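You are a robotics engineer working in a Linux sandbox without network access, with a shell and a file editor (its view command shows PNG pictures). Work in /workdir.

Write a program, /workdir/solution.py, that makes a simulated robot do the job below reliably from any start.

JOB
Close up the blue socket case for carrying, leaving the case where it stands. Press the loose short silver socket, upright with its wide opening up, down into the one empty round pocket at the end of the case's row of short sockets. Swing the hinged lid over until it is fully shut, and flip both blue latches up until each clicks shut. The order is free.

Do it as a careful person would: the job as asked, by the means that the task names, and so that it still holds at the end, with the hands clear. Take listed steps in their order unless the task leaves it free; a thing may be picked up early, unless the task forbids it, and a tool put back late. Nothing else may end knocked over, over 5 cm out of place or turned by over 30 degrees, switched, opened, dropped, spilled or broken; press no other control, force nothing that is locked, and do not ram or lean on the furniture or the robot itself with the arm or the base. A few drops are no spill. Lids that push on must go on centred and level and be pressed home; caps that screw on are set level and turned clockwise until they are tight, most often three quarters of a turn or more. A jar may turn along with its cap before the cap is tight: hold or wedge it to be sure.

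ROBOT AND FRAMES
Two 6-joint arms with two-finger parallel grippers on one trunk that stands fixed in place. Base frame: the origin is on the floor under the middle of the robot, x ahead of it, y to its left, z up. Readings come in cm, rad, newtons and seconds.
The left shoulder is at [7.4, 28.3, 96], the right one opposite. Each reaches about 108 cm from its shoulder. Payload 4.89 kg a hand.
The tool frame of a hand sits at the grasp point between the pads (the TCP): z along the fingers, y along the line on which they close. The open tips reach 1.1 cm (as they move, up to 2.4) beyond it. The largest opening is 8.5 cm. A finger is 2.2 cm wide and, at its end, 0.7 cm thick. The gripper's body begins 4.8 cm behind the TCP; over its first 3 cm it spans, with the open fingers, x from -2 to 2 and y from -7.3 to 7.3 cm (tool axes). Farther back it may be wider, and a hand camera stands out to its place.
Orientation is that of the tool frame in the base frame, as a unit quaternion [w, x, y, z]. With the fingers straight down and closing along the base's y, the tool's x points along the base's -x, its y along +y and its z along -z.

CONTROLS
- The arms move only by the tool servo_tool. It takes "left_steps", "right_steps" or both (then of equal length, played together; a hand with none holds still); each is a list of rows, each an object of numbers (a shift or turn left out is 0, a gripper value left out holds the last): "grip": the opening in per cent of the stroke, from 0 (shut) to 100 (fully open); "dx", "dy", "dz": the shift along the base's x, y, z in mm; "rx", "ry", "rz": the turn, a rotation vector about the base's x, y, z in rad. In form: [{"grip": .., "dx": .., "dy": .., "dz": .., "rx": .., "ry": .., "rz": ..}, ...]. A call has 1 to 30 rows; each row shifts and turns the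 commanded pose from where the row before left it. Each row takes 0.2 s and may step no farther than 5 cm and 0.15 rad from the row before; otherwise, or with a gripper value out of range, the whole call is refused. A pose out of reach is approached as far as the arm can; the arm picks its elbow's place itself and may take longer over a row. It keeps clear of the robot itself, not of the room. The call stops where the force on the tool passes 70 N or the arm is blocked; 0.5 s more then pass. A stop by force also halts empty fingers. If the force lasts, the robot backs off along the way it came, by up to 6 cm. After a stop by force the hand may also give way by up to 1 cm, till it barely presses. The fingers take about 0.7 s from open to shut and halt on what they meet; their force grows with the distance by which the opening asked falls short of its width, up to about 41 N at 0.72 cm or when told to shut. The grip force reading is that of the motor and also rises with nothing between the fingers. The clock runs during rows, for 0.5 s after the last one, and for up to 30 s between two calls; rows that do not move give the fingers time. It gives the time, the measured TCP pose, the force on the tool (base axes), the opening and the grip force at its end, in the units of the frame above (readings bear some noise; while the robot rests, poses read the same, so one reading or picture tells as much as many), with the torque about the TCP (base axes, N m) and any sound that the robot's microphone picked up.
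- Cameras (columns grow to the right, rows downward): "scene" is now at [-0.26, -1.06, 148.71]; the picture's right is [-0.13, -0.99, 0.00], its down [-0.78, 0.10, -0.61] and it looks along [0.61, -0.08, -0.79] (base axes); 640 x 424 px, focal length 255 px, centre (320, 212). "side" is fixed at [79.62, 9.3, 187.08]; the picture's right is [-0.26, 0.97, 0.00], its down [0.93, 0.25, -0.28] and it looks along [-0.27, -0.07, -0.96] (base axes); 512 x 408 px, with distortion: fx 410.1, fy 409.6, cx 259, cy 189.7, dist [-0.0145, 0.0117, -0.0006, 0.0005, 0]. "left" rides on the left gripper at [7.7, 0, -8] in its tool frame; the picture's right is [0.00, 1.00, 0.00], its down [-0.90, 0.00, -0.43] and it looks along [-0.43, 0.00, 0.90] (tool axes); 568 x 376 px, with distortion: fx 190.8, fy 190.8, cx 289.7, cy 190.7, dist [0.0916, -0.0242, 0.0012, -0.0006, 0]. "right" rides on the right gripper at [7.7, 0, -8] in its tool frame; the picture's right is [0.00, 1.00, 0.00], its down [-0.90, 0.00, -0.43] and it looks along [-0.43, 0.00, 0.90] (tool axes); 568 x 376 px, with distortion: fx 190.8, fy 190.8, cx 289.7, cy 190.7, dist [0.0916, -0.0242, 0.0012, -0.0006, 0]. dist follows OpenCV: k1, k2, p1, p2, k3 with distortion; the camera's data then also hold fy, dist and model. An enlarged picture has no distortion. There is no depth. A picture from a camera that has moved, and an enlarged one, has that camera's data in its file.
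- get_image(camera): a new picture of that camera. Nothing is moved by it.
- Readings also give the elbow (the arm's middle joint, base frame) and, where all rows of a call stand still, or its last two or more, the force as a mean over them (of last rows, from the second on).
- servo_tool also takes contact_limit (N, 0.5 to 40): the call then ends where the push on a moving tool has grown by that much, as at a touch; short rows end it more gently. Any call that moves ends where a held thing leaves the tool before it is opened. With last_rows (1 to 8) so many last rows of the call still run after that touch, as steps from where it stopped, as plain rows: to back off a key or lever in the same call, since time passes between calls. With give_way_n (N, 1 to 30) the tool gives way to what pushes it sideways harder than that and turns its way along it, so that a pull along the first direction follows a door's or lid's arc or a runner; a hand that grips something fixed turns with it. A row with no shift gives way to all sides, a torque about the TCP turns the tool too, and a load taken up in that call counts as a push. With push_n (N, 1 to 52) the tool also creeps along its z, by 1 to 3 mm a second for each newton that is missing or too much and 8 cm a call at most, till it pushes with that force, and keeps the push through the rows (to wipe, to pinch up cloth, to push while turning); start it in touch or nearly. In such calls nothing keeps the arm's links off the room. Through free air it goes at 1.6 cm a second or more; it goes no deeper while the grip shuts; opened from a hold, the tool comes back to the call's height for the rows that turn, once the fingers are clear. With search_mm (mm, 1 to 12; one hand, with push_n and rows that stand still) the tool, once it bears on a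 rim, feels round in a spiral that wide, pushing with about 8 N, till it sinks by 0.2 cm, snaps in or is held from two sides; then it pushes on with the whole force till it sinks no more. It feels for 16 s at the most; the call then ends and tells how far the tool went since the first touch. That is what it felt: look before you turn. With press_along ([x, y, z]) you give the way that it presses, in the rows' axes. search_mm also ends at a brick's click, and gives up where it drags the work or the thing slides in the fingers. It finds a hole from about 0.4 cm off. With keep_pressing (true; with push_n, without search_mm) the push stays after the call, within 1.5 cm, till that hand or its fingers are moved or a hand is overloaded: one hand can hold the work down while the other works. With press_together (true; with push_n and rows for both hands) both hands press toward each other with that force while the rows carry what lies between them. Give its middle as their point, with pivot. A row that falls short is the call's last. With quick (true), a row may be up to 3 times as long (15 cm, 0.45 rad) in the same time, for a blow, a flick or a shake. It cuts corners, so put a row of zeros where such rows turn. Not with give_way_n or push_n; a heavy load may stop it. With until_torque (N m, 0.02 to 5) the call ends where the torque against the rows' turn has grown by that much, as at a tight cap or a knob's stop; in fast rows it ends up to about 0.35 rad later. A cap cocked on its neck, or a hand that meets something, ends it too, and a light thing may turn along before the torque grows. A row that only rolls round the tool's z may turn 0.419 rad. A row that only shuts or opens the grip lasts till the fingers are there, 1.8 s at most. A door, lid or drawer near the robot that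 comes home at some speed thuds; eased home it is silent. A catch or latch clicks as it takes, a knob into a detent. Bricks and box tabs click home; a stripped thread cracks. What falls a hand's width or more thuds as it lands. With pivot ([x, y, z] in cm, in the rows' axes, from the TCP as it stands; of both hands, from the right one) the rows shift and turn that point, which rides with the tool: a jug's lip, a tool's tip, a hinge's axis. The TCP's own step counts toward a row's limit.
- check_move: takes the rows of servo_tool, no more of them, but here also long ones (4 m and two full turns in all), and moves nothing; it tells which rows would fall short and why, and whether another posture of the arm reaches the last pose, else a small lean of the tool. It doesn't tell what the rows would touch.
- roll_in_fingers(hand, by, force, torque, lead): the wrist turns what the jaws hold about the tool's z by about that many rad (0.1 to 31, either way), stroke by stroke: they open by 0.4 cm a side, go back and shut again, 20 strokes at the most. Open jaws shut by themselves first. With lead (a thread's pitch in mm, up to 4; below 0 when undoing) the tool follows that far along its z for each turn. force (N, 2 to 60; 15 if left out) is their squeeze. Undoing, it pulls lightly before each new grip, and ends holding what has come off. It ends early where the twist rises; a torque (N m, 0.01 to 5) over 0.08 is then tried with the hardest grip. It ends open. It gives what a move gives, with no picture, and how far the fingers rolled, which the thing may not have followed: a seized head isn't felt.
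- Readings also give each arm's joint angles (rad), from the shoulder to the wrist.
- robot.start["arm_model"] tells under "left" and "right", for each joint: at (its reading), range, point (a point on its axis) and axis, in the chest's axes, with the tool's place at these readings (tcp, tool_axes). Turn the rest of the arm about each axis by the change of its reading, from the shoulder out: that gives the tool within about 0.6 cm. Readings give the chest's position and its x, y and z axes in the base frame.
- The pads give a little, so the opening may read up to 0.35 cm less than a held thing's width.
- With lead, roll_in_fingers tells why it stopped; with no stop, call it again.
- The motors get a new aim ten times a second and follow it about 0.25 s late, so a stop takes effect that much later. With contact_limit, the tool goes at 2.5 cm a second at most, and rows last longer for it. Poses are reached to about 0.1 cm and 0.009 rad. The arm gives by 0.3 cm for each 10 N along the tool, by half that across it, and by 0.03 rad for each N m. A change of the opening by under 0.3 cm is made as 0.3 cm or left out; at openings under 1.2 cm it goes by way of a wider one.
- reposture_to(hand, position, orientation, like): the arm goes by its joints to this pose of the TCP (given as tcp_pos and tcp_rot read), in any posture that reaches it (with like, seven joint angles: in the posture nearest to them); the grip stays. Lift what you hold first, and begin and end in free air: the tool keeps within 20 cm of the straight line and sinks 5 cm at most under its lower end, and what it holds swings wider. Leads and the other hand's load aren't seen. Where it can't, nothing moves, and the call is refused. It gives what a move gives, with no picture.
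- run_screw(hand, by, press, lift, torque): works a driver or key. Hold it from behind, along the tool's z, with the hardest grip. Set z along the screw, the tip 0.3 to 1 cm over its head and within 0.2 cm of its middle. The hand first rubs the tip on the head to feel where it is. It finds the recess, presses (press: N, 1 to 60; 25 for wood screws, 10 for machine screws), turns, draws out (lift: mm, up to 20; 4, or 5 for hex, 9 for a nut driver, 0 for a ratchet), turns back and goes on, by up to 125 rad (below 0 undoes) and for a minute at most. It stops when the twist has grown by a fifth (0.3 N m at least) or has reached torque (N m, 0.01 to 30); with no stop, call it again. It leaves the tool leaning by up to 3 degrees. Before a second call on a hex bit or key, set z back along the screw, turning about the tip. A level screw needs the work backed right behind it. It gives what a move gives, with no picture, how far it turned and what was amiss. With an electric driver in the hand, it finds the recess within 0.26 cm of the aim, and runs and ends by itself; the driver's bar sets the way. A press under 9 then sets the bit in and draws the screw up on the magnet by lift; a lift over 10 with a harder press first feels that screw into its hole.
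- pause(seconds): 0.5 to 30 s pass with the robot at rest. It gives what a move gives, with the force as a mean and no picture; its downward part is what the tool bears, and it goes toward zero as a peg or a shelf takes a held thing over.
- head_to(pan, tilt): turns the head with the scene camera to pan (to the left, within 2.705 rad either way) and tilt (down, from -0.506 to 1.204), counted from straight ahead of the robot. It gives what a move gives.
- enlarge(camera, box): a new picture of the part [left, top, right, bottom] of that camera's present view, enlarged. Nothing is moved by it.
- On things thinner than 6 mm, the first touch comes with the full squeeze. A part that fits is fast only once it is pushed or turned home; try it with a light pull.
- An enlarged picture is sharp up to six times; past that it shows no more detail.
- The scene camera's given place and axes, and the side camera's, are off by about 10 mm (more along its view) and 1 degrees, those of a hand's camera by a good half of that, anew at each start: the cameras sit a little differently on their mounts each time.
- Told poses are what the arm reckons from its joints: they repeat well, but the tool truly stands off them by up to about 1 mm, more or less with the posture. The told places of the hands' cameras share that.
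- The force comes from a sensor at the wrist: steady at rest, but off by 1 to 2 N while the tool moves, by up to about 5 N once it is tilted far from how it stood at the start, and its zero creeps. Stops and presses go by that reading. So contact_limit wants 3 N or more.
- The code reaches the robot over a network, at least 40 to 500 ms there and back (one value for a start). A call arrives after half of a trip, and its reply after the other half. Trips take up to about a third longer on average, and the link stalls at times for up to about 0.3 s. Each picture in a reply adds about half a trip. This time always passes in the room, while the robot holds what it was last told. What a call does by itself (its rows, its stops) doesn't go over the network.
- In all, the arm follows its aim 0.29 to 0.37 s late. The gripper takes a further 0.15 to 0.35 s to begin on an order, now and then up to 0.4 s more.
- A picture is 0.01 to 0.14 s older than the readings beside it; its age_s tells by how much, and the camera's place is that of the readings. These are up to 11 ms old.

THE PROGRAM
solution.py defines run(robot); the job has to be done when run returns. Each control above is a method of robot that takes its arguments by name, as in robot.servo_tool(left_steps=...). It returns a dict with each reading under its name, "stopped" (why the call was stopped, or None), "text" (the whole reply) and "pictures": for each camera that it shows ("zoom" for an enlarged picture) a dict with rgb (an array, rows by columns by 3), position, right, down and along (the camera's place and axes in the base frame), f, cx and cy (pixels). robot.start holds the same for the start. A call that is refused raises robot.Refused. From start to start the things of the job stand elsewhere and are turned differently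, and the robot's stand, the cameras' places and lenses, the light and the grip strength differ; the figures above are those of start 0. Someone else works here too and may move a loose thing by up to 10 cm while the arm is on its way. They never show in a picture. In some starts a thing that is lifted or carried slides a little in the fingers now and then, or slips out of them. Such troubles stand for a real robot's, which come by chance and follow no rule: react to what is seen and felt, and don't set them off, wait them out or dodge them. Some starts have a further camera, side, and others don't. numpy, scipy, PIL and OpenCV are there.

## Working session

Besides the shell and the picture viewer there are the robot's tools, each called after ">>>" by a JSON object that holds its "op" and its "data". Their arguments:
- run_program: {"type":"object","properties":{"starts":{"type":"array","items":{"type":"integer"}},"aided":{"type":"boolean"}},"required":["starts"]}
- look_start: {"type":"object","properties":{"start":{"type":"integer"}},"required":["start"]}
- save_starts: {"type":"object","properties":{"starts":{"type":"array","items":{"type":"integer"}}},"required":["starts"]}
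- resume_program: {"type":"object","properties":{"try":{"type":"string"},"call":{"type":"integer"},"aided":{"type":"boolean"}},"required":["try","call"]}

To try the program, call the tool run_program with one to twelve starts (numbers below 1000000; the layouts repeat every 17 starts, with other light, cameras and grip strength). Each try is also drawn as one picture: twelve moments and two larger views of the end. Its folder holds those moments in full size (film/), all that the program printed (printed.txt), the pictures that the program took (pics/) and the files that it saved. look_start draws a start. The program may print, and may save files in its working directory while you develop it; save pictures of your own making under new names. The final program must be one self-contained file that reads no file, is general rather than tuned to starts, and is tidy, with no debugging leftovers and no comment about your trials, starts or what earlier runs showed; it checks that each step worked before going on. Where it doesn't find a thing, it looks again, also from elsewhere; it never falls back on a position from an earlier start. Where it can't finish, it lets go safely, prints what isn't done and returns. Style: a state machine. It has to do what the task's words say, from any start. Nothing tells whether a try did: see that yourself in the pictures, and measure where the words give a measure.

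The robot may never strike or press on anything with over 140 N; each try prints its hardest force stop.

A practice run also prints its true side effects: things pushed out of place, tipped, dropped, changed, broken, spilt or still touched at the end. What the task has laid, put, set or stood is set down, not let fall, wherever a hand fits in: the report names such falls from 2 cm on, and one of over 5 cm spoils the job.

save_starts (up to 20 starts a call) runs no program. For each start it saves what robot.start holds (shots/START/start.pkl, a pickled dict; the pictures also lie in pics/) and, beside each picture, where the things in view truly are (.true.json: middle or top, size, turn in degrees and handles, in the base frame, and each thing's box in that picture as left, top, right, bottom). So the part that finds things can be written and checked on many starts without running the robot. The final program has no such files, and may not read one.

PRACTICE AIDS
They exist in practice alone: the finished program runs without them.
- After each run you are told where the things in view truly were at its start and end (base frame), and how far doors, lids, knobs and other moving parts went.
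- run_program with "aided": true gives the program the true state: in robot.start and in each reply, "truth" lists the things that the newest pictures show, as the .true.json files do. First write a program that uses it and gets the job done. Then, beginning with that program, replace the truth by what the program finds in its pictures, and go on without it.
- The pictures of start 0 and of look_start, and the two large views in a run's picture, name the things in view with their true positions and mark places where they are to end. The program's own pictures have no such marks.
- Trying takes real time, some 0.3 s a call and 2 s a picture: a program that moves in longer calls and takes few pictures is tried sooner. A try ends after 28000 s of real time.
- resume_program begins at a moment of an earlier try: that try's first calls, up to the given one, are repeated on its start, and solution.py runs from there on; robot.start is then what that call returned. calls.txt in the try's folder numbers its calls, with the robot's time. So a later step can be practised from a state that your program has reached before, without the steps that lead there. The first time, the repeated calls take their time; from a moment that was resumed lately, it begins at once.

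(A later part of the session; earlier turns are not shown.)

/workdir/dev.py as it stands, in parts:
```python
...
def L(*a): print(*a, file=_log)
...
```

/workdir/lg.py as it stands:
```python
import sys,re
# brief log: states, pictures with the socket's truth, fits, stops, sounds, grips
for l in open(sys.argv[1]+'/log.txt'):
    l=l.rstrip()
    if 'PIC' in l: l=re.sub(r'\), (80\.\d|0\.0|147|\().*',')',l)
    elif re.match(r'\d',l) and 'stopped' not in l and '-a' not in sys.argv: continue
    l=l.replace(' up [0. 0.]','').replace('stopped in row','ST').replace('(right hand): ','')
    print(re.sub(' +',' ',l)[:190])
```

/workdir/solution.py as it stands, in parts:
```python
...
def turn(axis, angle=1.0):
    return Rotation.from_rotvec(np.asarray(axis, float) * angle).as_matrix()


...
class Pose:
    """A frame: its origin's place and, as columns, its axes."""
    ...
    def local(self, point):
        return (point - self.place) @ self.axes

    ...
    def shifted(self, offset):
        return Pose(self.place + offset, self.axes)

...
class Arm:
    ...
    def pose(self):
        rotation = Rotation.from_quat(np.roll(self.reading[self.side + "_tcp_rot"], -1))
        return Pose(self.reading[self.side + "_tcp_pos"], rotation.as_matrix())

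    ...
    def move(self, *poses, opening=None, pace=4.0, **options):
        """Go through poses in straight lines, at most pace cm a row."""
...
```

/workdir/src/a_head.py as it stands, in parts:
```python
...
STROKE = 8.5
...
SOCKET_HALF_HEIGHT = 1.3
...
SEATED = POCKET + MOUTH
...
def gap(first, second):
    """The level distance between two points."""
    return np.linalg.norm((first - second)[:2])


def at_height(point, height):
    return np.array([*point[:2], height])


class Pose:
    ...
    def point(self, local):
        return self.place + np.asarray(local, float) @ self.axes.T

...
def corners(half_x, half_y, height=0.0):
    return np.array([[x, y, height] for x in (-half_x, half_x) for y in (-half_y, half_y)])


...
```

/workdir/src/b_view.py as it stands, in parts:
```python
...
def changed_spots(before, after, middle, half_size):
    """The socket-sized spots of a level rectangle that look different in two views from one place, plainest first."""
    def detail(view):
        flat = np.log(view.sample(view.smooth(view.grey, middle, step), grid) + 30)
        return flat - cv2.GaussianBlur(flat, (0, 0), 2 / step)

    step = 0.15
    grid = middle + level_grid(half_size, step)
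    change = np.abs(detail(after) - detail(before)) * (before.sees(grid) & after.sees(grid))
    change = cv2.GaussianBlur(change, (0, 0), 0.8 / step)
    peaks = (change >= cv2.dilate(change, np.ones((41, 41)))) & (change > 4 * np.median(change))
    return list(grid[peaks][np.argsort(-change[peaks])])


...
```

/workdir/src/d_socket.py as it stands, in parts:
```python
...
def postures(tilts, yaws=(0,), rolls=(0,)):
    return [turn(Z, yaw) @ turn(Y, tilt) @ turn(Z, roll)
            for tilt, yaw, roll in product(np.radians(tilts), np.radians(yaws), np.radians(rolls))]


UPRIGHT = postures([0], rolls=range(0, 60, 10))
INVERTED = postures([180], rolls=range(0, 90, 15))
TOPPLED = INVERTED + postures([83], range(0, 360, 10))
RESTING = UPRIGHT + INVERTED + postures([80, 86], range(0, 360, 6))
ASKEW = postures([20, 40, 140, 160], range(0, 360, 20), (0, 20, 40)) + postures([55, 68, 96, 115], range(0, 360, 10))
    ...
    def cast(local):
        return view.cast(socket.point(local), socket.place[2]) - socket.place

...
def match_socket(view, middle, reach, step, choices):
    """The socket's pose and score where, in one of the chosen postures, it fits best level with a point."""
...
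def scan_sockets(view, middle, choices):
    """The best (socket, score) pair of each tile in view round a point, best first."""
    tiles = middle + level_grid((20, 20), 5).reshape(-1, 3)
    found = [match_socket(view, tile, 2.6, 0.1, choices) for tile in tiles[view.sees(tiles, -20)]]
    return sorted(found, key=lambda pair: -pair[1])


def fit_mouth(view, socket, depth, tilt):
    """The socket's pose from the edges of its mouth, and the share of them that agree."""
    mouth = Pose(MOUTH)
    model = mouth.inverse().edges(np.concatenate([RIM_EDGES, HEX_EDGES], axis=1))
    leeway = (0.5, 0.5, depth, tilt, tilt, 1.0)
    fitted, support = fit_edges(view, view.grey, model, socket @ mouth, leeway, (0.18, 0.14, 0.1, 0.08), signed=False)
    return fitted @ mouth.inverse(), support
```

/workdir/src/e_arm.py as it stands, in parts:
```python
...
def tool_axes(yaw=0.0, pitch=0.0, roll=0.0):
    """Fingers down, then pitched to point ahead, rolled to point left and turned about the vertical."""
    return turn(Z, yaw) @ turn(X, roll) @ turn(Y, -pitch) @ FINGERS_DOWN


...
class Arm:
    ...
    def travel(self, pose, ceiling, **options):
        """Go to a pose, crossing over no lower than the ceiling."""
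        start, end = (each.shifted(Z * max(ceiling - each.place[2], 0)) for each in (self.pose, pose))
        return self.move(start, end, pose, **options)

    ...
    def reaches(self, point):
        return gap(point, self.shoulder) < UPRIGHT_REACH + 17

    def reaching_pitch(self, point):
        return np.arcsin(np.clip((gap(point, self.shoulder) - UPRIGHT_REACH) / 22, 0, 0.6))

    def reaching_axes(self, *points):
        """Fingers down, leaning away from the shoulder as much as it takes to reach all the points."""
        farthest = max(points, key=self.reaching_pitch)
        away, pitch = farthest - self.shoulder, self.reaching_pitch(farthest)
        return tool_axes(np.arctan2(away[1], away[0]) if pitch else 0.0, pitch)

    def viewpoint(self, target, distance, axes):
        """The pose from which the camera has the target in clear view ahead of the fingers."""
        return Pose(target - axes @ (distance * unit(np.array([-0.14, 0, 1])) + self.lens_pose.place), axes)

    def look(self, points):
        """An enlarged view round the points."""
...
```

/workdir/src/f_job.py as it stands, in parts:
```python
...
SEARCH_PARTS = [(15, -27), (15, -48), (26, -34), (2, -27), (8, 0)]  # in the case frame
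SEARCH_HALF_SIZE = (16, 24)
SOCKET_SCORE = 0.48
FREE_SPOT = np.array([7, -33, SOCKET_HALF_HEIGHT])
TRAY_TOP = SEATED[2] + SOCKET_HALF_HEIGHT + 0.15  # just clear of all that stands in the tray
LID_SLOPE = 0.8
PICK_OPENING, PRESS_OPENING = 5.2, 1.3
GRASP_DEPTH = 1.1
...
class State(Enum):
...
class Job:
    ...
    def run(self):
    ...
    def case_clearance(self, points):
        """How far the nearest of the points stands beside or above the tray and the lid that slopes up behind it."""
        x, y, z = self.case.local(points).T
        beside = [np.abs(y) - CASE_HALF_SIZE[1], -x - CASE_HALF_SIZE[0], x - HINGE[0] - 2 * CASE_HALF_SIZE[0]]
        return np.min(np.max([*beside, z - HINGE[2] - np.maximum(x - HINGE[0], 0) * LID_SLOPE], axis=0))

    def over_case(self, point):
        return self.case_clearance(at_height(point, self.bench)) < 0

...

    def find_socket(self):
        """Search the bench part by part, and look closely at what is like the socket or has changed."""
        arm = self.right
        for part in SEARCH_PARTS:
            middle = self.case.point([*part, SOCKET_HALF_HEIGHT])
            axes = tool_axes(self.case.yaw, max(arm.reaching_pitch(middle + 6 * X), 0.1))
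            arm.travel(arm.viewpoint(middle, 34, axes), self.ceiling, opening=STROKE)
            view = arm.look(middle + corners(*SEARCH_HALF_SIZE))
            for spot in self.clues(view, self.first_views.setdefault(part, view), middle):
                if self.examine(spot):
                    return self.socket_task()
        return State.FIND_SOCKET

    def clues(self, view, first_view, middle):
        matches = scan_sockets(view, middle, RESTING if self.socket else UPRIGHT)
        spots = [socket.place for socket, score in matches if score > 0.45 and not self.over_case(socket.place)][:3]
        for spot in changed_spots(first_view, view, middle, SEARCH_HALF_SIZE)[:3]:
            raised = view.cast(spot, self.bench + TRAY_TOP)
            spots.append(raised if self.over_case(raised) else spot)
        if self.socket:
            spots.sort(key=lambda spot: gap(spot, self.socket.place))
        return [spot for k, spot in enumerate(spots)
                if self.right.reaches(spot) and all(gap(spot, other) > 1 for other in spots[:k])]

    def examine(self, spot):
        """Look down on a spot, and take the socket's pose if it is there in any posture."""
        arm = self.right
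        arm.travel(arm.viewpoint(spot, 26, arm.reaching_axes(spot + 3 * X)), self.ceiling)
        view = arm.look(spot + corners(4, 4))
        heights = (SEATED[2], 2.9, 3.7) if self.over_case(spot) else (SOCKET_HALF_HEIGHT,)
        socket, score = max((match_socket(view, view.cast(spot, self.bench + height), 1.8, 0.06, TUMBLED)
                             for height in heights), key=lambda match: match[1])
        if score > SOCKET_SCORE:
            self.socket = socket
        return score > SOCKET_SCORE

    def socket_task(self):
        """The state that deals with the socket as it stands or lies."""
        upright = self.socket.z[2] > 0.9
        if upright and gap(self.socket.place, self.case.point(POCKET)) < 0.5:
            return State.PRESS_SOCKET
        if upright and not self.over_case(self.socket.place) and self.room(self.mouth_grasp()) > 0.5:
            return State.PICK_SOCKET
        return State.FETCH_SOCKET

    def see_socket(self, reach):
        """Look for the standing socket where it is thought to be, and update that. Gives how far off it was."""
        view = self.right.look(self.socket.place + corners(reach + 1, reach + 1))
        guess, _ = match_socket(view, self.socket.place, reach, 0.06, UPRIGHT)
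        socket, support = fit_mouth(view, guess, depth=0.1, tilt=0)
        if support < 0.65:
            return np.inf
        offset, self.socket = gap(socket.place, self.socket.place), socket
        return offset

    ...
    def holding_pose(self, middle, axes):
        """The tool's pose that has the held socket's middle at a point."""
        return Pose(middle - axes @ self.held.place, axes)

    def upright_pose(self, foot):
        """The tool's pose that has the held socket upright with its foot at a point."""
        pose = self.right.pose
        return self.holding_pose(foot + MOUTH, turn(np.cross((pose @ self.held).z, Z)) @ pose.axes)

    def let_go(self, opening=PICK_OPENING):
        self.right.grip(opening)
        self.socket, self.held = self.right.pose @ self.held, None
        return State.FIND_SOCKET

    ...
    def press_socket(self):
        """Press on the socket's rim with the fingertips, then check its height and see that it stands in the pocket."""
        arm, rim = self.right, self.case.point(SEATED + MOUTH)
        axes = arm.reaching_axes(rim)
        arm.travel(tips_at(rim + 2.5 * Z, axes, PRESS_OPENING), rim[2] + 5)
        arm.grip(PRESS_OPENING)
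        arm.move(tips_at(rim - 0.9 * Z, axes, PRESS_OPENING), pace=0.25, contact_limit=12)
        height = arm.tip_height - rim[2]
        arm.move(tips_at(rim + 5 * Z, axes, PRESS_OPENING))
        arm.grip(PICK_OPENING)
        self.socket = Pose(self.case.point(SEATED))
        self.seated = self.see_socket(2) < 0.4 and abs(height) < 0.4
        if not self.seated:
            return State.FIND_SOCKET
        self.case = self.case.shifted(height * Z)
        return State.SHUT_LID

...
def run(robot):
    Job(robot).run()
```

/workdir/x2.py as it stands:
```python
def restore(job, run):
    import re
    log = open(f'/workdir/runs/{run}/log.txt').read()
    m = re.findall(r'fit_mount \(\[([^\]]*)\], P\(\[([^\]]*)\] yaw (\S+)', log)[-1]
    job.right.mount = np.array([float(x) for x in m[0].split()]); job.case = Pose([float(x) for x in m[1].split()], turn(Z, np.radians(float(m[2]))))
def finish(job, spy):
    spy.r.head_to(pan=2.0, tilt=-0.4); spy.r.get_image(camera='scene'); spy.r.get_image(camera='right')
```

```bash
cd /workdir && python - <<'EOF'
import re
p='src/b_view.py'; s=open(p).read()
s=s.replace("& (change > 4 * np.median(change))","& (change > 0.1)")
open(p,'w').write(s)

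p='src/f_job.py'; s=open(p).read()
a=s.index("    def find_socket(self):"); b=s.index("    def socket_task(self):")
s=s[:a]+'''    def find_socket(self):
        """Search the bench part by part, twice over, and look closely at each clue."""
        arm = self.right
        for part in SEARCH_PARTS * 2:
            middle, examined = self.case.point([*part, SOCKET_HALF_HEIGHT]), []
            axes = tool_axes(self.case.yaw, max(arm.reaching_pitch(middle + 6 * X), 0.1))
            arm.travel(arm.viewpoint(middle, 34, axes), self.ceiling, opening=STROKE)
            view = arm.look(middle + corners(*SEARCH_HALF_SIZE))
            for spot in self.clues(view, self.first_views.setdefault(part, view), middle):
                if arm.reaches(spot) and all(gap(spot, other) > 1 for other in examined):
                    examined.append(spot)
                    if self.examine(spot):
                        return self.socket_task()
        return State.GIVE_UP

    def clues(self, view, first_view, middle):
        """The spots that have changed since the first view, then those that are most like the socket."""
        for spot in changed_spots(first_view, view, middle, SEARCH_HALF_SIZE)[:4]:
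            raised = view.cast(spot, self.bench + TRAY_TOP)
            yield raised if self.over_case(raised) else spot
        for choices in (UPRIGHT, TOPPLED) if self.socket else (UPRIGHT,):
            matches = scan_sockets(view, middle, choices)
            yield from [socket.place for socket, score in matches if score > 0.3 and not self.over_case(socket.place)][:2]

    def examine(self, spot):
        """Look down on a spot, and take the socket's pose if it is there in any posture."""
        def best(heights, choices):
            return max((match_socket(view, view.cast(spot, self.bench + height), 1.8, 0.06, choices)
                        for height in heights), key=lambda match: match[1])

        arm = self.right
        arm.travel(arm.viewpoint(spot, 26, arm.reaching_axes(spot + 3 * X)), self.ceiling)
        view = arm.look(spot + corners(4, 4))
        heights = TRAY_HEIGHTS if self.over_case(spot) else (SOCKET_HALF_HEIGHT,)
        socket, support = fit_mouth(view, best(heights, UPRIGHT)[0], depth=0.1, tilt=0)
        if support < MOUTH_SUPPORT:
            hemmed_in = self.case_clearance(at_height(spot, self.bench)) < 3
            socket, score = best(heights, FALLEN + ASKEW if hemmed_in else FALLEN)
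            if score < 0.45:
                return False
        self.socket = socket
        return True

'''+s[b:]
s=s.replace("SOCKET_SCORE = 0.48\n","MOUTH_SUPPORT = 0.7\n")
s=s.replace("LID_SLOPE = 0.8\n","TRAY_HEIGHTS = (SEATED[2], 2.9, 3.7)  # of the socket's middle: sunk, half sunk, on top\nLID_SLOPE = 0.8\n")
s=s.replace("        if support < 0.65:\n            return np.inf","        if support < MOUTH_SUPPORT:\n            return np.inf")
open(p,'w').write(s)
p='src/d_socket.py'; s=open(p).read()
s=s.replace("RESTING = UPRIGHT + INVERTED + postures([80, 86], range(0, 360, 6))","FALLEN = INVERTED + postures([80, 86], range(0, 360, 6))")
open(p,'w').write(s)
EOF
grep -h "fit_mouth\|fit_shut\|fit_pocket\|gauge_l" runs/019*/log.txt runs/020*/log.txt runs/023*/log.txt | sed -E 's/P\([^)]*\)//' | awk '{k=$2; v=$(NF-1); gsub(/[(),]/,"",v); a[k]=a[k]" "v} END{for(k in a) print k, a[k]}'
```

```text
fit_pocket  0.849 0.830 0.746 0.901 0.819 0.864 0.798 0.809 0.798 0.798 0.788 0.788 0.746 0.767 0.746
fit_mouth  0.929 0.976 0.952 0.898 0.881 0.940
fit_shut_case  1.000 1.000 1.000 1.000 1.000 1.000 1.000 1.000 1.000 1.000 1.000 1.000 1.000 1.000 1.000 1.000 1.000 0.992 1.000 1.000 1.000 1.000 1.000 1.000 1.000 1.000 1.000 1.000 1.000 1.000
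gauge_lid  0.972 0.975 0.972 0.978 0.978 0.978 0.972 0.962 0.978 0.975 0.978 0.975 0.975 0.978 0.975
gauge_latch  0.080 -0.028 -0.007 -0.052 0.016 -0.028 0.052 -0.014 0.065 -0.028 0.019 -0.068 0.037 0.002 0.022 -0.015 0.037 -0.014 0.041 -0.022 -0.003 -0.033 0.059 -0.029 0.055 -0.004 -0.012 -0.004 0.055 -0.021
```

```bash
cd /workdir && python - <<'EOF'
p='src/f_job.py'; s=open(p).read()
old=s[s.index("        self.socket = Pose(self.case.point(SEATED))\n"):s.index("        self.case = self.case.shifted(height * Z)")]
new='''        self.socket = Pose(self.case.point(SEATED + max(height, 0) * Z))
        if self.see_socket(2) > 0.4:
            return State.FIND_SOCKET
        self.seated = abs(height) < 0.4
        if not self.seated:
            return State.FETCH_SOCKET
'''
s=s.replace(old,new)
open(p,'w').write(s)
EOF
cat > x4.py <<'EOF'
import os
def dev_main(job, spy):
    L(os.getcwd(), os.listdir('.'))
    start = int(''.join(c for c in os.getcwd().split('start')[-1] if c.isdigit()) or 0) if 'start' in os.getcwd() else 0
    # (foot x, y, z in the case frame, tilt about case x in degrees)
    S = SCEN[start % len(SCEN)]
    real = job.place_socket
    def drop():
        job.place_socket = real
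        arm = job.right
        start = at_height(job.case.local((arm.pose @ job.held).place), 3.5)
        arm.move(*(job.upright_pose(job.case.point(f)) for f in (start, np.array([S[0], S[1], 3.5]), np.array(S[:3]))), pace=3)
        if S[3]:
            m = (arm.pose @ job.held).place
            arm.move(job.holding_pose(m, turn(job.case.axes[:, 1], np.radians(S[3])) @ arm.pose.axes))
        L('DROP', S)
        return job.let_go()
    job.place_socket = drop
    job.shut_lid = lambda: State.DONE
    job.run(); finish(job, spy)
SCEN = [(6.19, -13.6, 3.2, 0), (6.19, -12.0, 3.2, 0), (6.19, -15.0, 0.3, 0), (6.19, -14.3, 3.2, 0), (6.19, -11.2, 3.2, 0), (6.19, -12.8, 3.2, 0)]
EOF
cat src/*.py dev.py x2.py x4.py > solution.py; python -c "import solution"
```

```text
(no output)
```

>>> {"op": "run_program", "data": {"starts": [0], "aided": true}}

```text
start 0: the program ran to its end; ended at 117 s after 74 calls; force stops 0; side effects: none; picture: runs/026_start0/film.png
truly, at the start (base frame, cm): 19 mm socket middle [73.7, -32.2, 79.3], turned -90.0 degrees; 19 mm socket pocket top [70.6, 2.4, 78.6], turned -47.0 degrees; socket case lid middle [81.3, 13.2, 84.0], turned to 147.7 degrees (shut 0.0, open 181.0); left case latch middle [53.4, 22.0, 79.4], turned to 80.8 degrees (shut 0.0, open 85.0); right case latch middle [53.5, 4.0, 79.4], turned to 80.8 degrees (shut 0.0, open 85.0)
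truly, at the end (base frame, cm): 19 mm socket middle [70.6, 2.4, 79.9], turned -101.0 degrees; 19 mm socket pocket top [70.6, 2.4, 78.6], turned -47.0 degrees; socket case lid middle [81.3, 13.2, 84.0], turned to 147.7 degrees (shut 0.0, open 181.0); left case latch middle [53.4, 22.0, 79.4], turned to 80.8 degrees (shut 0.0, open 85.0); right case latch middle [53.5, 4.0, 79.4], turned to 80.8 degrees (shut 0.0, open 85.0)
truly, parts that move: socket case lid turns from 0 (shut) to 181 (open) degrees: 147.7 at the start, 147.7 to 147.7 on the way, 147.7 at the end; left case latch turns from 0 (shut) to 85 (open) degrees: 80.8 at the start, 80.8 to 80.8 on the way, 80.8 at the end; right case latch turns from 0 (shut) to 85 (open) degrees: 80.8 at the start, 80.8 to 80.8 on the way, 80.8 at the end; fourth gear turns from 0 (shut) to 360 (open) degrees: 0.5 at the start, 0.5 to 0.5 on the way, 0.5 at the end; synchro sleeve slides from -5 (shut) to 5 (open) mm: 0.1 at the start, 0.1 to 0.1 on the way, 0.1 at the end; third gear turns from 0 (shut) to 360 (open) degrees: 0.3 at the start, 0.3 to 0.3 on the way, 0.3 at the end
Not done: shutting the lid, closing the right latch, closing the left latch.
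```

```bash
cd /workdir && python lg.py runs/026_start0 | sed -n '1,2p;22,200p'
```

```text
/workdir/runs/026_start0 ['log.txt', '.link', 'solution.py', 'printed.txt', 'pics']
## find_case
14 find_socket PIC [([73.7, -32.2, 79.3], 0)
 = changed_spots () 0.0s
 = scan_sockets ((P([ 73.75 -31.97 79.32] yaw 0.0), 0.630), (P([70.65 6.33 79.32] yaw 30.0), 0.543), (P([70.85 2.03 79.32] yaw 20.0), 0.478)) 1.6s
16 examine PIC [([73.7, -32.2, 79.3], 0)
 = match_socket (P([ 73.63 -32.21 79.32] yaw 0.0), 0.804) 0.0s
 = fit_mouth (P([ 73.64 -32.2 79.51] yaw 0.3), 1.000) 0.0s
## pick_socket
18 see_socket PIC [([73.7, -32.2, 79.3], 0)
 = match_socket (P([ 73.46 -32.2 79.51] yaw 0.0), 0.566) 0.0s
 = fit_mouth (P([ 73.53 -32.21 79.35] yaw -0.5), 0.940) 0.0s
21 see_socket PIC [([73.7, -32.2, 79.3], 0)
 = match_socket (P([ 73.47 -32.21 79.35] yaw 0.0), 0.456) 0.0s
 = fit_mouth (P([ 73.62 -32.21 79.13] yaw -0.4), 0.964) 0.0s
24 see_socket PIC [([73.7, -32.2, 79.3], 0)
 = match_socket (P([ 73.62 -32.21 79.13] yaw 0.0), 0.542) 0.0s
 = fit_mouth (P([ 73.58 -32.22 79.16] yaw -0.1), 0.988) 0.0s
DROP (6.19, -13.6, 3.2, 0)
## find_socket
28 find_socket PIC [([71.2, -3.0, 79.4], 80)
 = changed_spots ([71.453 -3.767 79.319], [ 73.703 -32.267 79.319]) 0.0s
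30 examine PIC [([71.2, -3.0, 79.4], 80)
 = match_socket (P([71.33 -3.77 79.32] yaw 10.0), 0.272) 0.0s
 = fit_mouth (P([71.37 -3.82 79.31] yaw 15.5), 0.262) 0.0s
 = match_socket (P([71.21 -2.99 79.32] yaw -90.0 up [-0. -0.98 0.17]), 0.478) 0.6s
## fetch_socket
35 set_down r t56 [71.52, -19.7, 80.75] F [0.5, -0.5, 0.9] op 2.68 40.4 ST 8 the force on the tool changed by as much as was asked; the
## find_socket
38 find_socket PIC [([71.5, -19.8, 79.4], 80)
 = changed_spots ([ 71.753 -19.967 79.319], [ 73.703 -32.267 79.319]) 0.0s
40 examine PIC [([71.5, -19.8, 79.4], 80)
 = match_socket (P([ 71.57 -20.57 79.32] yaw 10.0), 0.260) 0.0s
 = fit_mouth (P([ 71.64 -20.64 79.3 ] yaw 19.6), 0.333) 0.0s
 = match_socket (P([ 71.51 -19.79 79.32] yaw -90.0 up [-0. -0.98 0.17]), 0.502) 0.6s
## fetch_socket
45 set_down r t77 [71.64, -18.49, 81.26] F [0.4, 0.0, 0.4] op 2.68 40.3 ST 8 the force on the tool changed by as much as was asked; the
## find_socket
48 find_socket PIC [([71.6, -19.7, 79.3], 0)
 = changed_spots ([ 71.753 -19.817 79.319], [ 73.703 -32.267 79.319]) 0.0s
50 examine PIC [([71.6, -19.7, 79.3], 0)
 = match_socket (P([ 71.57 -19.76 79.32] yaw 40.0), 0.896) 0.0s
 = fit_mouth (P([ 71.58 -19.74 79.52] yaw 38.4), 0.988) 0.0s
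## pick_socket
52 see_socket PIC [([71.6, -19.7, 79.3], 0)
 = match_socket (P([ 71.46 -19.74 79.52] yaw 40.0), 0.454) 0.0s
 = fit_mouth (P([ 71.49 -19.75 79.4 ] yaw 39.4), 0.905) 0.0s
55 see_socket PIC [([71.6, -19.7, 79.3], 0)
 = match_socket (P([ 71.37 -19.75 79.4 ] yaw 40.0), 0.388) 0.0s
 = fit_mouth (P([ 71.55 -19.73 79.12] yaw 38.7), 0.917) 0.0s
58 see_socket PIC [([71.6, -19.7, 79.3], 0)
 = match_socket (P([ 71.55 -19.73 79.12] yaw 40.0), 0.526) 0.0s
 = fit_mouth (P([ 71.54 -19.72 79.12] yaw 38.3), 0.893) 0.0s
## place_socket
60 place_socket PIC [([70.7, 2.6, 82.7], 0)
 = fit_pocket (P([64.26 13.02 77.83] yaw 0.6), 0.788) 0.0s
 = match_socket (P([70.59 2.53 82.47] yaw 38.3 up [ 0. -0.]), 0.564) 0.0s
 = fit_mouth (P([70.53 2.55 82.55] yaw 38.6 up [0.01 0. ]), 0.910) 0.0s
 = fit_mouth (P([70.53 2.55 82.55] yaw 38.6 up [0.01 0. ]), 0.910) 0.0s
## press_socket
66 press_socket r t107 [70.61, 2.55, 83.6] F [0.3, 0.4, 1.4] op 1.23 0.0 ST 14 the force on the tool changed by as much as was asked; the
69 see_socket PIC [([70.6, 2.4, 79.9], 0)
 = match_socket (P([70.51 2.4 79.92] yaw 50.0), 0.542) 0.0s
 = fit_mouth (P([70.44 2.45 79.97] yaw 49.4), 0.952) 0.0s
```

```bash
cd /workdir && python - <<'EOF'
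p='src/f_job.py'; s=open(p).read()
s=s.replace("for spot in self.clues(view,","for spot, least_score in self.clues(view,")
s=s.replace("if self.examine(spot):","if self.examine(spot, least_score):")
s=s.replace('''        """The spots that have changed since the first view, then those that are most like the socket."""''','''        """Spots that have changed since the first view, then those most like the socket, with the match each needs."""''')
s=s.replace("            yield raised if self.over_case(raised) else spot\n","            yield raised if self.over_case(raised) else spot, 0.37\n")
s=s.replace('''            matches = scan_sockets(view, middle, choices)
            yield from [socket.place for socket, score in matches if score > 0.3 and not self.over_case(socket.place)][:2]
''','''            spots = [socket.place for socket, score in scan_sockets(view, middle, choices) if score > 0.3]
            yield from [(spot, 0.46) for spot in spots if not self.over_case(spot)][:2]
''')
s=s.replace("def examine(self, spot):","def examine(self, spot, least_score):").replace("if score < 0.45:","if score < least_score:")
open(p,'w').write(s)
EOF
cat src/*.py dev.py x2.py x4.py > solution.py; python -c "import solution"
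cat > lb.py <<'EOF'
import sys,re
# very brief log after the drop
for d in sys.argv[1:]:
    print('=====',d); t=open(d+'/log.txt').read(); t=t[max(t.find('DROP'),0):]; skip=False
    for l in t.split('\n'):
        if l.startswith('##'): skip=l[3:] in('pick_socket','find_case','shut_lid','close_latches','inspect'); print(l,end=' ' if skip else '\n'); continue
        if skip and 'stopped' not in l and '>>' not in l: continue
        if 'PIC' in l:
            if 'find_socket' in l: continue
            l=re.sub(r'\), (80\.\d|0\.0|147|\().*',')',l)
        elif re.match(r'\d',l) and 'stopped' not in l: continue
        l=l.replace(' up [0. 0.]','').replace('stopped in row','ST').replace('(right hand): ','').replace('the force on the tool changed by as much as was asked; the','touch').replace('match_socket','m').replace('fit_mouth','f')
        print(re.sub(r' \d+\.\ds$','',re.sub(' +',' ',l))[:150])
EOF
```

```text
(no output)
```

>>> {"op": "run_program", "data": {"starts": [1,2,3,4,5], "aided": true}}

```text
start 1: the program ran to its end; ended at 89 s after 68 calls; force stops 0; side effects: none; picture: runs/027_start1/film.png
truly, at the start (base frame, cm): 19 mm socket middle [93.7, -13.6, 79.3], turned 174.0 degrees; 19 mm socket pocket top [80.6, 2.4, 78.6], turned -47.0 degrees; socket case lid middle [91.3, 13.2, 84.0], turned to 147.7 degrees (shut 0.0, open 181.0); left case latch middle [63.4, 22.0, 79.4], turned to 80.8 degrees (shut 0.0, open 85.0); right case latch middle [63.5, 4.0, 79.4], turned to 80.8 degrees (shut 0.0, open 85.0)
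truly, at the end (base frame, cm): 19 mm socket middle [80.7, 2.4, 79.9], turned -168.0 degrees; 19 mm socket pocket top [80.6, 2.4, 78.6], turned -47.0 degrees; socket case lid middle [91.3, 13.2, 84.0], turned to 147.7 degrees (shut 0.0, open 181.0); left case latch middle [63.4, 22.0, 79.4], turned to 80.8 degrees (shut 0.0, open 85.0); right case latch middle [63.5, 4.0, 79.4], turned to 80.8 degrees (shut 0.0, open 85.0)
truly, parts that move: socket case lid turns from 0 (shut) to 181 (open) degrees: 147.7 at the start, 147.7 to 147.7 on the way, 147.7 at the end; left case latch turns from 0 (shut) to 85 (open) degrees: 80.8 at the start, 80.8 to 80.8 on the way, 80.8 at the end; right case latch turns from 0 (shut) to 85 (open) degrees: 80.8 at the start, 80.8 to 80.8 on the way, 80.8 at the end
Not done: shutting the lid, closing the right latch, closing the left latch.

start 2: the program ran to its end; ended at 112 s after 64 calls; force stops 0; side effects: none; picture: runs/027_start2/film.png
truly, at the start (base frame, cm): 19 mm socket middle [86.1, -18.3, 79.3], turned -153.0 degrees; 19 mm socket pocket top [75.6, 2.4, 78.6], turned -47.0 degrees; socket case lid middle [86.3, 13.2, 84.0], turned to 147.7 degrees (shut 0.0, open 181.0); left case latch middle [58.4, 22.0, 79.4], turned to 80.8 degrees (shut 0.0, open 85.0); right case latch middle [58.5, 4.0, 79.4], turned to 80.8 degrees (shut 0.0, open 85.0)
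truly, at the end (base frame, cm): 19 mm socket middle [75.7, 2.4, 79.9], turned -157.0 degrees; 19 mm socket pocket top [75.6, 2.4, 78.6], turned -47.0 degrees; socket case lid middle [86.3, 13.2, 84.0], turned to 147.7 degrees (shut 0.0, open 181.0); left case latch middle [58.4, 22.0, 79.4], turned to 80.8 degrees (shut 0.0, open 85.0); right case latch middle [58.5, 4.0, 79.4], turned to 80.8 degrees (shut 0.0, open 85.0)
truly, parts that move: socket case lid turns from 0 (shut) to 181 (open) degrees: 147.7 at the start, 147.7 to 147.7 on the way, 147.7 at the end; left case latch turns from 0 (shut) to 85 (open) degrees: 80.8 at the start, 80.8 to 80.8 on the way, 80.8 at the end; right case latch turns from 0 (shut) to 85 (open) degrees: 80.8 at the start, 80.8 to 80.8 on the way, 80.8 at the end; fourth gear turns from 0 (shut) to 360 (open) degrees: 0.5 at the start, 0.5 to 0.5 on the way, 0.5 at the end
Not done: shutting the lid, closing the right latch, closing the left latch.

start 3: the program ran to its end; ended at 88 s after 54 calls; force stops 0; side effects: none; picture: runs/027_start3/film.png
truly, at the start (base frame, cm): 19 mm socket middle [75.0, -21.4, 79.3], turned -3.0 degrees; 19 mm socket pocket top [70.6, 2.4, 78.6], turned -47.0 degrees; socket case lid middle [81.3, 13.2, 84.0], turned to 147.7 degrees (shut 0.0, open 181.0); left case latch middle [53.4, 22.0, 79.4], turned to 80.8 degrees (shut 0.0, open 85.0); right case latch middle [53.5, 4.0, 79.4], turned to 80.8 degrees (shut 0.0, open 85.0)
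truly, at the end (base frame, cm): 19 mm socket middle [70.7, 2.5, 79.9], turned -98.0 degrees; 19 mm socket pocket top [70.6, 2.4, 78.6], turned -47.0 degrees; socket case lid middle [81.3, 13.2, 84.0], turned to 147.7 degrees (shut 0.0, open 181.0); left case latch middle [53.4, 22.0, 79.4], turned to 80.8 degrees (shut 0.0, open 85.0); right case latch middle [53.5, 4.0, 79.4], turned to 80.8 degrees (shut 0.0, open 85.0)
truly, parts that move: socket case lid turns from 0 (shut) to 181 (open) degrees: 147.7 at the start, 147.7 to 147.7 on the way, 147.7 at the end; left case latch turns from 0 (shut) to 85 (open) degrees: 80.8 at the start, 80.8 to 80.8 on the way, 80.8 at the end; right case latch turns from 0 (shut) to 85 (open) degrees: 80.8 at the start, 80.8 to 80.8 on the way, 80.8 at the end; fourth gear turns from 0 (shut) to 360 (open) degrees: 0.5 at the start, 0.5 to 0.5 on the way, 0.5 at the end
Not done: shutting the lid, closing the right latch, closing the left latch.

start 4: the program ran to its end; ended at 171 s after 97 calls; force stops 0; side effects: none; picture: runs/027_start4/film.png
truly, at the start (base frame, cm): 19 mm socket middle [83.7, -17.1, 79.3], turned -103.0 degrees; 19 mm socket pocket top [80.6, 2.4, 78.6], turned -47.0 degrees; socket case lid middle [91.3, 13.2, 84.0], turned to 147.7 degrees (shut 0.0, open 181.0); left case latch middle [63.4, 22.0, 79.4], turned to 80.8 degrees (shut 0.0, open 85.0); right case latch middle [63.5, 4.0, 79.4], turned to 80.8 degrees (shut 0.0, open 85.0)
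truly, at the end (base frame, cm): 19 mm socket middle [80.7, 2.5, 79.9], turned -164.0 degrees; 19 mm socket pocket top [80.6, 2.4, 78.6], turned -47.0 degrees; socket case lid middle [91.3, 13.2, 84.0], turned to 147.7 degrees (shut 0.0, open 181.0); left case latch middle [63.3, 22.0, 79.4], turned to 80.8 degrees (shut 0.0, open 85.0); right case latch middle [63.5, 4.0, 79.4], turned to 80.8 degrees (shut 0.0, open 85.0)
truly, parts that move: socket case lid turns from 0 (shut) to 181 (open) degrees: 147.7 at the start, 147.7 to 147.7 on the way, 147.7 at the end; left case latch turns from 0 (shut) to 85 (open) degrees: 80.8 at the start, 80.8 to 80.8 on the way, 80.8 at the end; right case latch turns from 0 (shut) to 85 (open) degrees: 80.8 at the start, 80.8 to 80.8 on the way, 80.8 at the end; fourth gear turns from 0 (shut) to 360 (open) degrees: 0.5 at the start, 0.5 to 0.5 on the way, 0.5 at the end; synchro sleeve slides from -5 (shut) to 5 (open) mm: 0.1 at the start, 0.1 to 0.1 on the way, 0.1 at the end
Not done: shutting the lid, closing the right latch, closing the left latch.

start 5: the program ran to its end; ended at 385 s after 137 calls; force stops 0; side effects: none; picture: runs/027_start5/film.png
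truly, at the start (base frame, cm): 19 mm socket middle [80.9, -20.5, 79.3], turned -25.0 degrees; 19 mm socket pocket top [75.6, -2.6, 78.6], turned -47.0 degrees; socket case lid middle [86.3, 8.2, 84.0], turned to 147.7 degrees (shut 0.0, open 181.0); left case latch middle [58.4, 17.0, 79.4], turned to 80.8 degrees (shut 0.0, open 85.0); right case latch middle [58.5, -1.0, 79.4], turned to 80.8 degrees (shut 0.0, open 85.0)
truly, at the end (base frame, cm): 19 mm socket middle [76.3, -24.1, 79.4], turned -2.0 degrees; 19 mm socket pocket top [75.6, -2.4, 78.6], turned -47.0 degrees; socket case lid middle [86.2, 8.4, 83.9], turned to 147.9 degrees (shut 0.0, open 181.0); left case latch middle [58.2, 17.2, 79.4], turned to 80.9 degrees (shut 0.0, open 85.0); right case latch middle [58.5, -0.8, 79.4], turned to 80.9 degrees (shut 0.0, open 85.0)
truly, parts that move: socket case lid turns from 0 (shut) to 181 (open) degrees: 147.7 at the start, 147.7 to 147.9 on the way, 147.9 at the end; left case latch turns from 0 (shut) to 85 (open) degrees: 80.8 at the start, 80.8 to 80.9 on the way, 80.9 at the end; right case latch turns from 0 (shut) to 85 (open) degrees: 80.8 at the start, 80.8 to 80.9 on the way, 80.9 at the end
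Not done: seating the socket, shutting the lid, closing the right latch, closing the left latch.
```

```bash
cd /workdir && python lb.py runs/027_start5 | head -120
```

```text
===== runs/027_start5
DROP (6.19, -12.8, 3.2, 0)
## find_socket
 = changed_spots ([75.51 -1.61 79.335], [ 80.76 -20.51 79.335])
30 examine PIC [([75.6, -2.3, 81.0], 47)
 = m (P([75.71 -1.84 79.93] yaw 20.0), 0.412)
 = m (P([75.65 -1.9 80.93] yaw 20.0), 0.458)
 = m (P([75.31 -1.9 81.73] yaw 20.0), 0.478)
 = f (P([75.34 -1.89 81.79] yaw 19.6), 0.381)
 = m (P([76.01 -1.78 79.93] yaw 158.8 up [ 0.34 0. -0.94]), 0.438)
 = m (P([75.83 -1.78 80.93] yaw -138.2 up [-0.34 0. 0.94]), 0.441)
 = m (P([75.73 -1.96 81.73] yaw -158.8 up [-0.34 0. 0.94]), 0.482)
## fetch_socket
## find_socket
 = changed_spots ([75.36 -1.76 79.335], [71.61 3.34 79.335], [ 80.76 -20.51 79.335])
38 examine PIC [([75.6, -2.1, 81.0], 50)
 = m (P([75.75 -1.63 79.93] yaw 20.0), 0.438)
 = m (P([75.63 -1.69 80.93] yaw 20.0), 0.454)
 = m (P([75.47 -1.63 81.73] yaw 20.0), 0.453)
 = f (P([75.58 -1.67 80.96] yaw 16.1), 0.345)
 = m (P([75.69 -2.29 79.93] yaw 80.0 up [0.14 0.81 0.57]), 0.453)
 = m (P([75.57 -2.23 80.93] yaw 80.0 up [0.14 0.81 0.57]), 0.493)
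 = m (P([75.53 -2.29 81.73] yaw 80.0 up [0.14 0.81 0.57]), 0.452)
## fetch_socket
## find_socket
 = changed_spots ([75.36 -1.76 79.335], [71.76 3.34 79.335], [ 80.76 -20.51 79.335])
46 examine PIC [([75.6, -2.2, 81.0], 59)
 = m (P([76.06 -1.52 79.93] yaw 20.0), 0.389)
 = m (P([75.93 -1.58 80.93] yaw 20.0), 0.370)
 = m (P([75.83 -1.82 81.73] yaw 50.0), 0.360)
 = f (P([76. -1.55 79.97] yaw 14.0), 0.238)
 = m (P([76.6 -1.58 79.93] yaw -158.8 up [-0.34 0. 0.94]), 0.394)
 = m (P([75.63 -2.42 80.93] yaw 80.0 up [0.16 0.91 0.37]), 0.433)
 = m (P([75.53 -2.18 81.73] yaw 80.0 up [0.14 0.81 0.57]), 0.443)
## fetch_socket
51 set_down r t127 [76.63, -24.77, 82.35] F [0.2, 0.1, -0.1] op 2.64 31.2 ST 4 touch 
## find_socket
 = changed_spots ([72.06 -2.06 79.335], [71.76 3.34 79.335], [ 80.76 -20.51 79.335])
56 examine PIC [([76.3, -24.1, 79.4], 80)
 = m (P([72.6 -2.86 79.93] yaw 30.0), 0.428)
 = m (P([72.54 -2.86 80.93] yaw 30.0), 0.423)
 = m (P([72.02 -2.86 81.73] yaw 0.0), 0.398)
 = f (P([72.6 -2.87 80.07] yaw 30.6), 0.286)
 = m (P([72.9 -2.74 79.93] yaw 180.0 up [ 0.34 0. -0.94]), 0.499)
 = m (P([72.3 -2.68 80.93] yaw 180.0 up [ 0. 0. -1.]), 0.477)
 = m (P([72.2 -2.62 81.73] yaw 180.0 up [ 0. 0. -1.]), 0.457)
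## fetch_socket
## find_socket
 = changed_spots ([71.91 -2.06 79.335], [71.91 3.19 79.335], [ 80.76 -20.51 79.335])
64 examine PIC [([76.3, -24.1, 79.4], 80)
 = m (P([72.59 -2.86 79.93] yaw 30.0), 0.414)
 = m (P([72.52 -2.86 80.93] yaw 30.0), 0.407)
 = m (P([72.18 -2.86 81.73] yaw 0.0), 0.390)
 = f (P([72.6 -2.88 80.07] yaw 31.1), 0.274)
 = m (P([72.41 -2.98 79.93] yaw 180.0 up [ 0. 0. -1.]), 0.545)
 = m (P([72.28 -2.68 80.93] yaw 180.0 up [ 0. 0. -1.]), 0.495)
 = m (P([72.18 -2.62 81.73] yaw 180.0 up [ 0. 0. -1.]), 0.458)
## fetch_socket
## find_socket
 = changed_spots ([ 80.76 -20.51 79.335], [71.76 3.19 79.335], [72.21 -2.06 79.335])
72 examine PIC [([76.3, -24.1, 79.4], 80)
 = m (P([ 79.38 -22.19 79.33] yaw 40.0), 0.068)
 = f (P([ 79.37 -22.09 79.3 ] yaw 41.9), 0.512)
 = m (P([ 79.14 -22.19 79.33] yaw -168.0 up [-0.98 -0.21 0.07]), 0.102)
74 examine PIC [([76.3, -24.1, 79.4], 80)
 = m (P([72.38 2.05 79.93] yaw 30.0), 0.283)
 = m (P([72.2 2.11 80.93] yaw 40.0), 0.290)
 = m (P([72.04 2.05 81.73] yaw 20.0), 0.290)
 = f (P([72.15 2.09 80.85] yaw 31.0), 0.250)
 = m (P([72.2 0.61 79.93] yaw -90.0 up [-0. -1. 0.07]), 0.511)
 = m (P([72.02 3.31 80.93] yaw -90.0 up [ 0. 0.99 -0.1 ]), 0.472)
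 = m (P([71.86 3.25 81.73] yaw -90.0 up [ 0. 0.99 -0.1 ]), 0.499)
## fetch_socket
## find_socket
 = changed_spots ([72.06 -2.06 79.335], [71.76 3.34 79.335], [ 80.76 -20.51 79.335])
82 examine PIC [([76.3, -24.1, 79.4], 80)
 = m (P([72.19 -2.75 79.93] yaw 10.0), 0.407)
 = m (P([71.94 -2.87 80.93] yaw 30.0), 0.417)
 = m (P([72.2 -2.87 81.73] yaw 0.0), 0.418)
 = f (P([72.19 -2.86 81.82] yaw 1.9), 0.262)
 = m (P([72.43 -2.63 79.93] yaw 180.0 up [ 0. 0. -1.]), 0.507)
 = m (P([72.3 -2.63 80.93] yaw 180.0 up [ 0. 0. -1.]), 0.503)
 = m (P([72.2 -2.63 81.73] yaw 180.0 up [ 0. 0. -1.]), 0.477)
## fetch_socket
## find_socket
 = changed_spots ([72.21 -2.06 79.335], [71.91 3.19 79.335], [ 80.76 -20.51 79.335])
90 examine PIC [([76.3, -24.1, 79.4], 80)
 = m (P([72.57 -2.81 79.93] yaw 30.0), 0.452)
 = m (P([72.26 -2.81 80.93] yaw 10.0), 0.430)
 = m (P([71.8 -2.87 81.73] yaw 30.0), 0.420)
 = f (P([72.57 -2.86 80.09] yaw 31.5), 0.262)
 = m (P([72.39 -2.63 79.93] yaw 180.0 up [ 0. 0. -1.]), 0.555)
 = m (P([72.26 -2.75 80.93] yaw 180.0 up [ 0. 0. -1.]), 0.492)
 = m (P([72.22 -2.75 81.73] yaw 180.0 up [ 0. 0. -1.]), 0.486)
## fetch_socket
## find_socket
 = changed_spots ([72.06 -2.06 79.335], [71.76 3.34 79.335], [ 80.76 -20.51 79.335])
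98 examine PIC [([76.3, -24.1, 79.4], 80)
 = m (P([72.61 -2.88 79.93] yaw 30.0), 0.407)
 = m (P([72.54 -2.87 80.93] yaw 30.0), 0.424)
 = m (P([71.85 -2.87 81.73] yaw 30.0), 0.420)
 = f (P([72.51 -2.86 80.84] yaw 30.9), 0.250)
 = m (P([72.43 -2.94 79.93] yaw 180.0 up [ 0. 0. -1.]), 0.510)
 = m (P([72.3 -2.63 80.93] yaw 180.0 up [ 0. 0. -1.]), 0.494)
 = m (P([72.21 -2.75 81.73] yaw 180.0 up [ 0. 0. -1.]), 0.470)
## fetch_socket
## find_socket
 = changed_spots ([72.21 -2.06 79.335], [71.76 3.19 79.335], [ 80.76 -20.51 79.335])
106 examine PIC [([76.3, -24.1, 79.4], 80)
 = m (P([72.57 -2.87 79.93] yaw 30.0), 0.406)
 = m (P([72.45 -2.87 80.93] yaw 30.0), 0.411)
 = m (P([72.22 -2.87 81.73] yaw 0.0), 0.381)
 = f (P([72.51 -2.87 80.84] yaw 30.6), 0.274)
 = m (P([72.45 -2.75 79.93] yaw 180.0 up [ 0. 0. -1.]), 0.511)
 = m (P([72.75 -2.99 80.93] yaw 180.0 up [ 0.34 0. -0.94]), 0.490)
 = m (P([72.22 -2.75 81.73] yaw 180.0 up [ 0. 0. -1.]), 0.458)
## fetch_socket
## find_socket
 = changed_spots ([72.21 -2.06 79.335], [71.76 3.19 79.335], [ 80.76 -20.51 79.335])
114 examine PIC [([76.3, -24.1, 79.4], 80)
```

```bash
cd /workdir && python lb.py runs/027_start1 runs/027_start2 runs/027_start3 runs/027_start4 | grep -v "see_socket\|place_socket PIC"
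```

```text
===== runs/027_start1
DROP (6.19, -12.0, 3.2, 0)
## find_socket
 = changed_spots ([ 94.774 -13.37 79.259])
30 examine PIC [([93.6, -13.6, 79.3], 0)
 = m (P([ 93.63 -13.73 79.26] yaw 40.0), 0.579)
 = f (P([ 93.6 -13.74 79.37] yaw 34.3), 0.964)
## pick_socket ## place_socket
39 place_socket r t51 [79.94, -4.33, 83.97] F [1.1, -0.8, -0.2] op 0.0 25.3 ST 14 the held thing left the tool; the commanded pose is now th
## find_socket
 = changed_spots ([84.274 -6.62 79.259], [ 94.174 -13.52 79.259])
44 examine PIC [([83.8, -5.9, 79.3], 0)
 = m (P([83.79 -6.02 79.26] yaw 40.0), 0.670)
 = f (P([83.77 -6.07 79.46] yaw 37.9), 0.964)
## pick_socket ## place_socket
 = fit_pocket (P([74.36 12.94 77.82] yaw 0.4), 0.890)
 = m (P([80.57 2.55 82.41] yaw 37.7), 0.612)
 = f (P([80.55 2.52 82.44] yaw 38.1 up [0.01 0. ]), 0.976)
 = f (P([80.56 2.52 82.44] yaw 38.0 up [0.01 0. ]), 0.976)
## press_socket
60 press_socket r t78 [80.59, 2.39, 83.6] F [0.2, 0.3, 2.1] op 1.31 0.1 ST 14 touch
 = m (P([80.66 2.28 79.88] yaw 40.0), 0.697)
 = f (P([80.59 2.27 79.97] yaw 41.1), 0.988)

===== runs/027_start2
DROP (6.19, -15.0, 0.3, 0)
## find_socket
 = changed_spots ([76.054 -1.027 79.333], [ 85.954 -18.127 79.333])
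30 examine PIC [([75.7, -1.8, 79.3], 0)
 = m (P([75.69 -1.93 79.33] yaw 0.0), 0.842)
 = f (P([75.63 -1.89 79.57] yaw -4.2), 0.976)
## fetch_socket
35 set_down r t64 [76.43, -19.91, 80.9] F [0.7, 0.6, 1.4] op 2.68 31.7 ST 7 touch 
## find_socket
 = changed_spots ([ 76.504 -19.927 79.333], [ 85.954 -18.127 79.333])
40 examine PIC [([76.4, -19.8, 79.3], 0)
 = m (P([ 76.38 -19.87 79.33] yaw 50.0), 0.879)
 = f (P([ 76.36 -19.86 79.57] yaw 55.3), 0.988)
## pick_socket ## place_socket
 = fit_pocket (P([69.31 12.99 77.87] yaw 0.4), 0.819)
 = m (P([75.53 2.59 82.67] yaw -4.6 up [-0.01 0. ]), 0.484)
 = f (P([75.45 2.58 82.71] yaw -4.4 up [-0. -0.01]), 0.905)
 = f (P([75.45 2.58 82.7 ] yaw -4.1 up [-0. -0.01]), 0.921)
## press_socket
56 press_socket r t99 [75.5, 2.49, 83.63] F [0.3, 0.3, 1.8] op 1.32 0.1 ST 14 touch
 = m (P([75.52 2.38 79.94] yaw 50.0), 0.579)
 = f (P([75.48 2.38 80.02] yaw 51.7), 0.976)

===== runs/027_start3
DROP (6.19, -14.3, 3.2, 0)
## find_socket
 = changed_spots ([ 68.065 -10.022 79.337], [ 74.815 -21.272 79.337])
30 examine PIC [([68.1, -10.0, 79.3], 0)
 = m (P([68. -9.96 79.34] yaw 50.0), 0.803)
 = f (P([67.99 -9.95 79.54] yaw 54.3), 0.952)
## pick_socket ## place_socket
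 = fit_pocket (P([64.26 13.1 77.89] yaw 0.5), 0.809)
 = m (P([70.5 2.66 82.51] yaw -5.9), 0.552)
 = f (P([70.38 2.64 82.57] yaw -6.8 up [0.03 0.01]), 0.870)
 = f (P([70.38 2.64 82.57] yaw -6.8 up [0.03 0.01]), 0.870)
## press_socket
46 press_socket r t75 [70.48, 2.71, 83.66] F [0.0, 0.2, 1.7] op 1.32 0.1 ST 14 touch
 = m (P([70.51 2.52 79.97] yaw 50.0), 0.606)
 = f (P([70.52 2.55 80.05] yaw 53.6), 0.940)

===== runs/027_start4
DROP (6.19, -11.2, 3.2, 0)
## find_socket
 = changed_spots ([81.231 3.646 79.366], [ 83.781 -17.054 79.366])
30 examine PIC [([80.6, 2.6, 80.8], 32)
 = m (P([80.8 3.26 79.97] yaw 0.0), 0.361)
 = m (P([80.53 3.1 80.97] yaw 50.0), 0.371)
 = m (P([80.32 2.73 81.77] yaw 50.0), 0.371)
 = f (P([80.52 3.07 81. ] yaw 53.2), 0.393)
 = m (P([80.8 3.02 79.97] yaw 101.2 up [0.06 0.34 0.94]), 0.426)
 = m (P([80.89 2.98 80.97] yaw 160.0 up [-0.32 0.12 0.94]), 0.439)
 = m (P([80.56 3.15 81.77] yaw -120.0 up [-0.17 -0.3 0.94]), 0.443)
## fetch_socket
34 set_down r t64 [81.65, -19.77, 85.01] F [0.1, 1.1, 0.3] op 0.0 28.9 ST 18 the held thing left the tool; the commanded pose is now th
## find_socket
 = changed_spots ([ 84.081 -23.204 79.366], [ 83.781 -17.054 79.366])
39 examine PIC [([84.3, -24.7, 79.4], 80)
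 = m (P([ 84.98 -24.82 79.37] yaw 30.0), 0.286)
 = f (P([ 84.96 -24.81 79.32] yaw 32.8), 0.417)
 = m (P([ 84.38 -24.58 79.37] yaw 6.0 up [0.98 0.1 0.17]), 0.519)
## fetch_socket
44 set_down r t84 [81.74, -19.68, 82.32] F [-0.3, 0.3, 0.6] op 2.62 36.0 ST 3 touch 
## find_socket
 = changed_spots ([ 81.231 -17.804 79.366])
49 examine PIC [([81.1, -19.1, 79.4], 84)
 = m (P([ 80.87 -18.1 79.37] yaw 20.0), 0.278)
 = f (P([ 81. -18.13 79.34] yaw 25.5), 0.500)
 = m (P([ 81.23 -19.06 79.37] yaw 96.0 up [-0.1 0.98 0.17]), 0.536)
## fetch_socket
54 set_down r t109 [81.74, -21.12, 80.82] F [0.5, 0.7, 1.4] op 2.62 35.7 ST 7 touch 
## find_socket
 = changed_spots ([ 81.681 -19.904 79.366])
59 examine PIC [([81.6, -20.1, 79.3], 0)
 = m (P([ 81.62 -20.02 79.37] yaw 40.0), 0.797)
 = f (P([ 81.6 -20.02 79.55] yaw 47.0), 0.976)
## pick_socket ## place_socket
68 place_socket r t129 [80.73, -7.37, 83.57] F [0.2, -0.2, 0.2] op 0.0 27.2 ST 11 the held thing left the tool; the commanded pose is now th
## find_socket
 = changed_spots ([ 80.631 -11.504 79.366], [ 83.781 -17.054 79.366])
73 examine PIC [([80.5, -11.6, 79.3], 0)
 = m (P([ 80.57 -11.62 79.37] yaw 50.0), 0.826)
 = f (P([ 80.54 -11.57 79.53] yaw 46.9), 1.000)
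## pick_socket ## place_socket
 = fit_pocket (P([74.31 13.07 77.81] yaw 0.6), 0.887)
 = m (P([80.67 2.66 82.52] yaw 47.4), 0.639)
 = f (P([80.7 2.71 82.46] yaw 47.7 up [-0.01 -0. ]), 0.917)
 = f (P([80.71 2.72 82.45] yaw 47.6 up [-0.01 -0. ]), 0.929)
## press_socket
89 press_socket r t159 [80.54, 2.62, 83.72] F [-0.1, -0.1, 1.1] op 1.25 0.0 ST 14 touch
 = m (P([80.53 2.46 80. ] yaw 50.0), 0.657)
 = f (P([80.53 2.48 80.01] yaw 47.7), 0.952)
```

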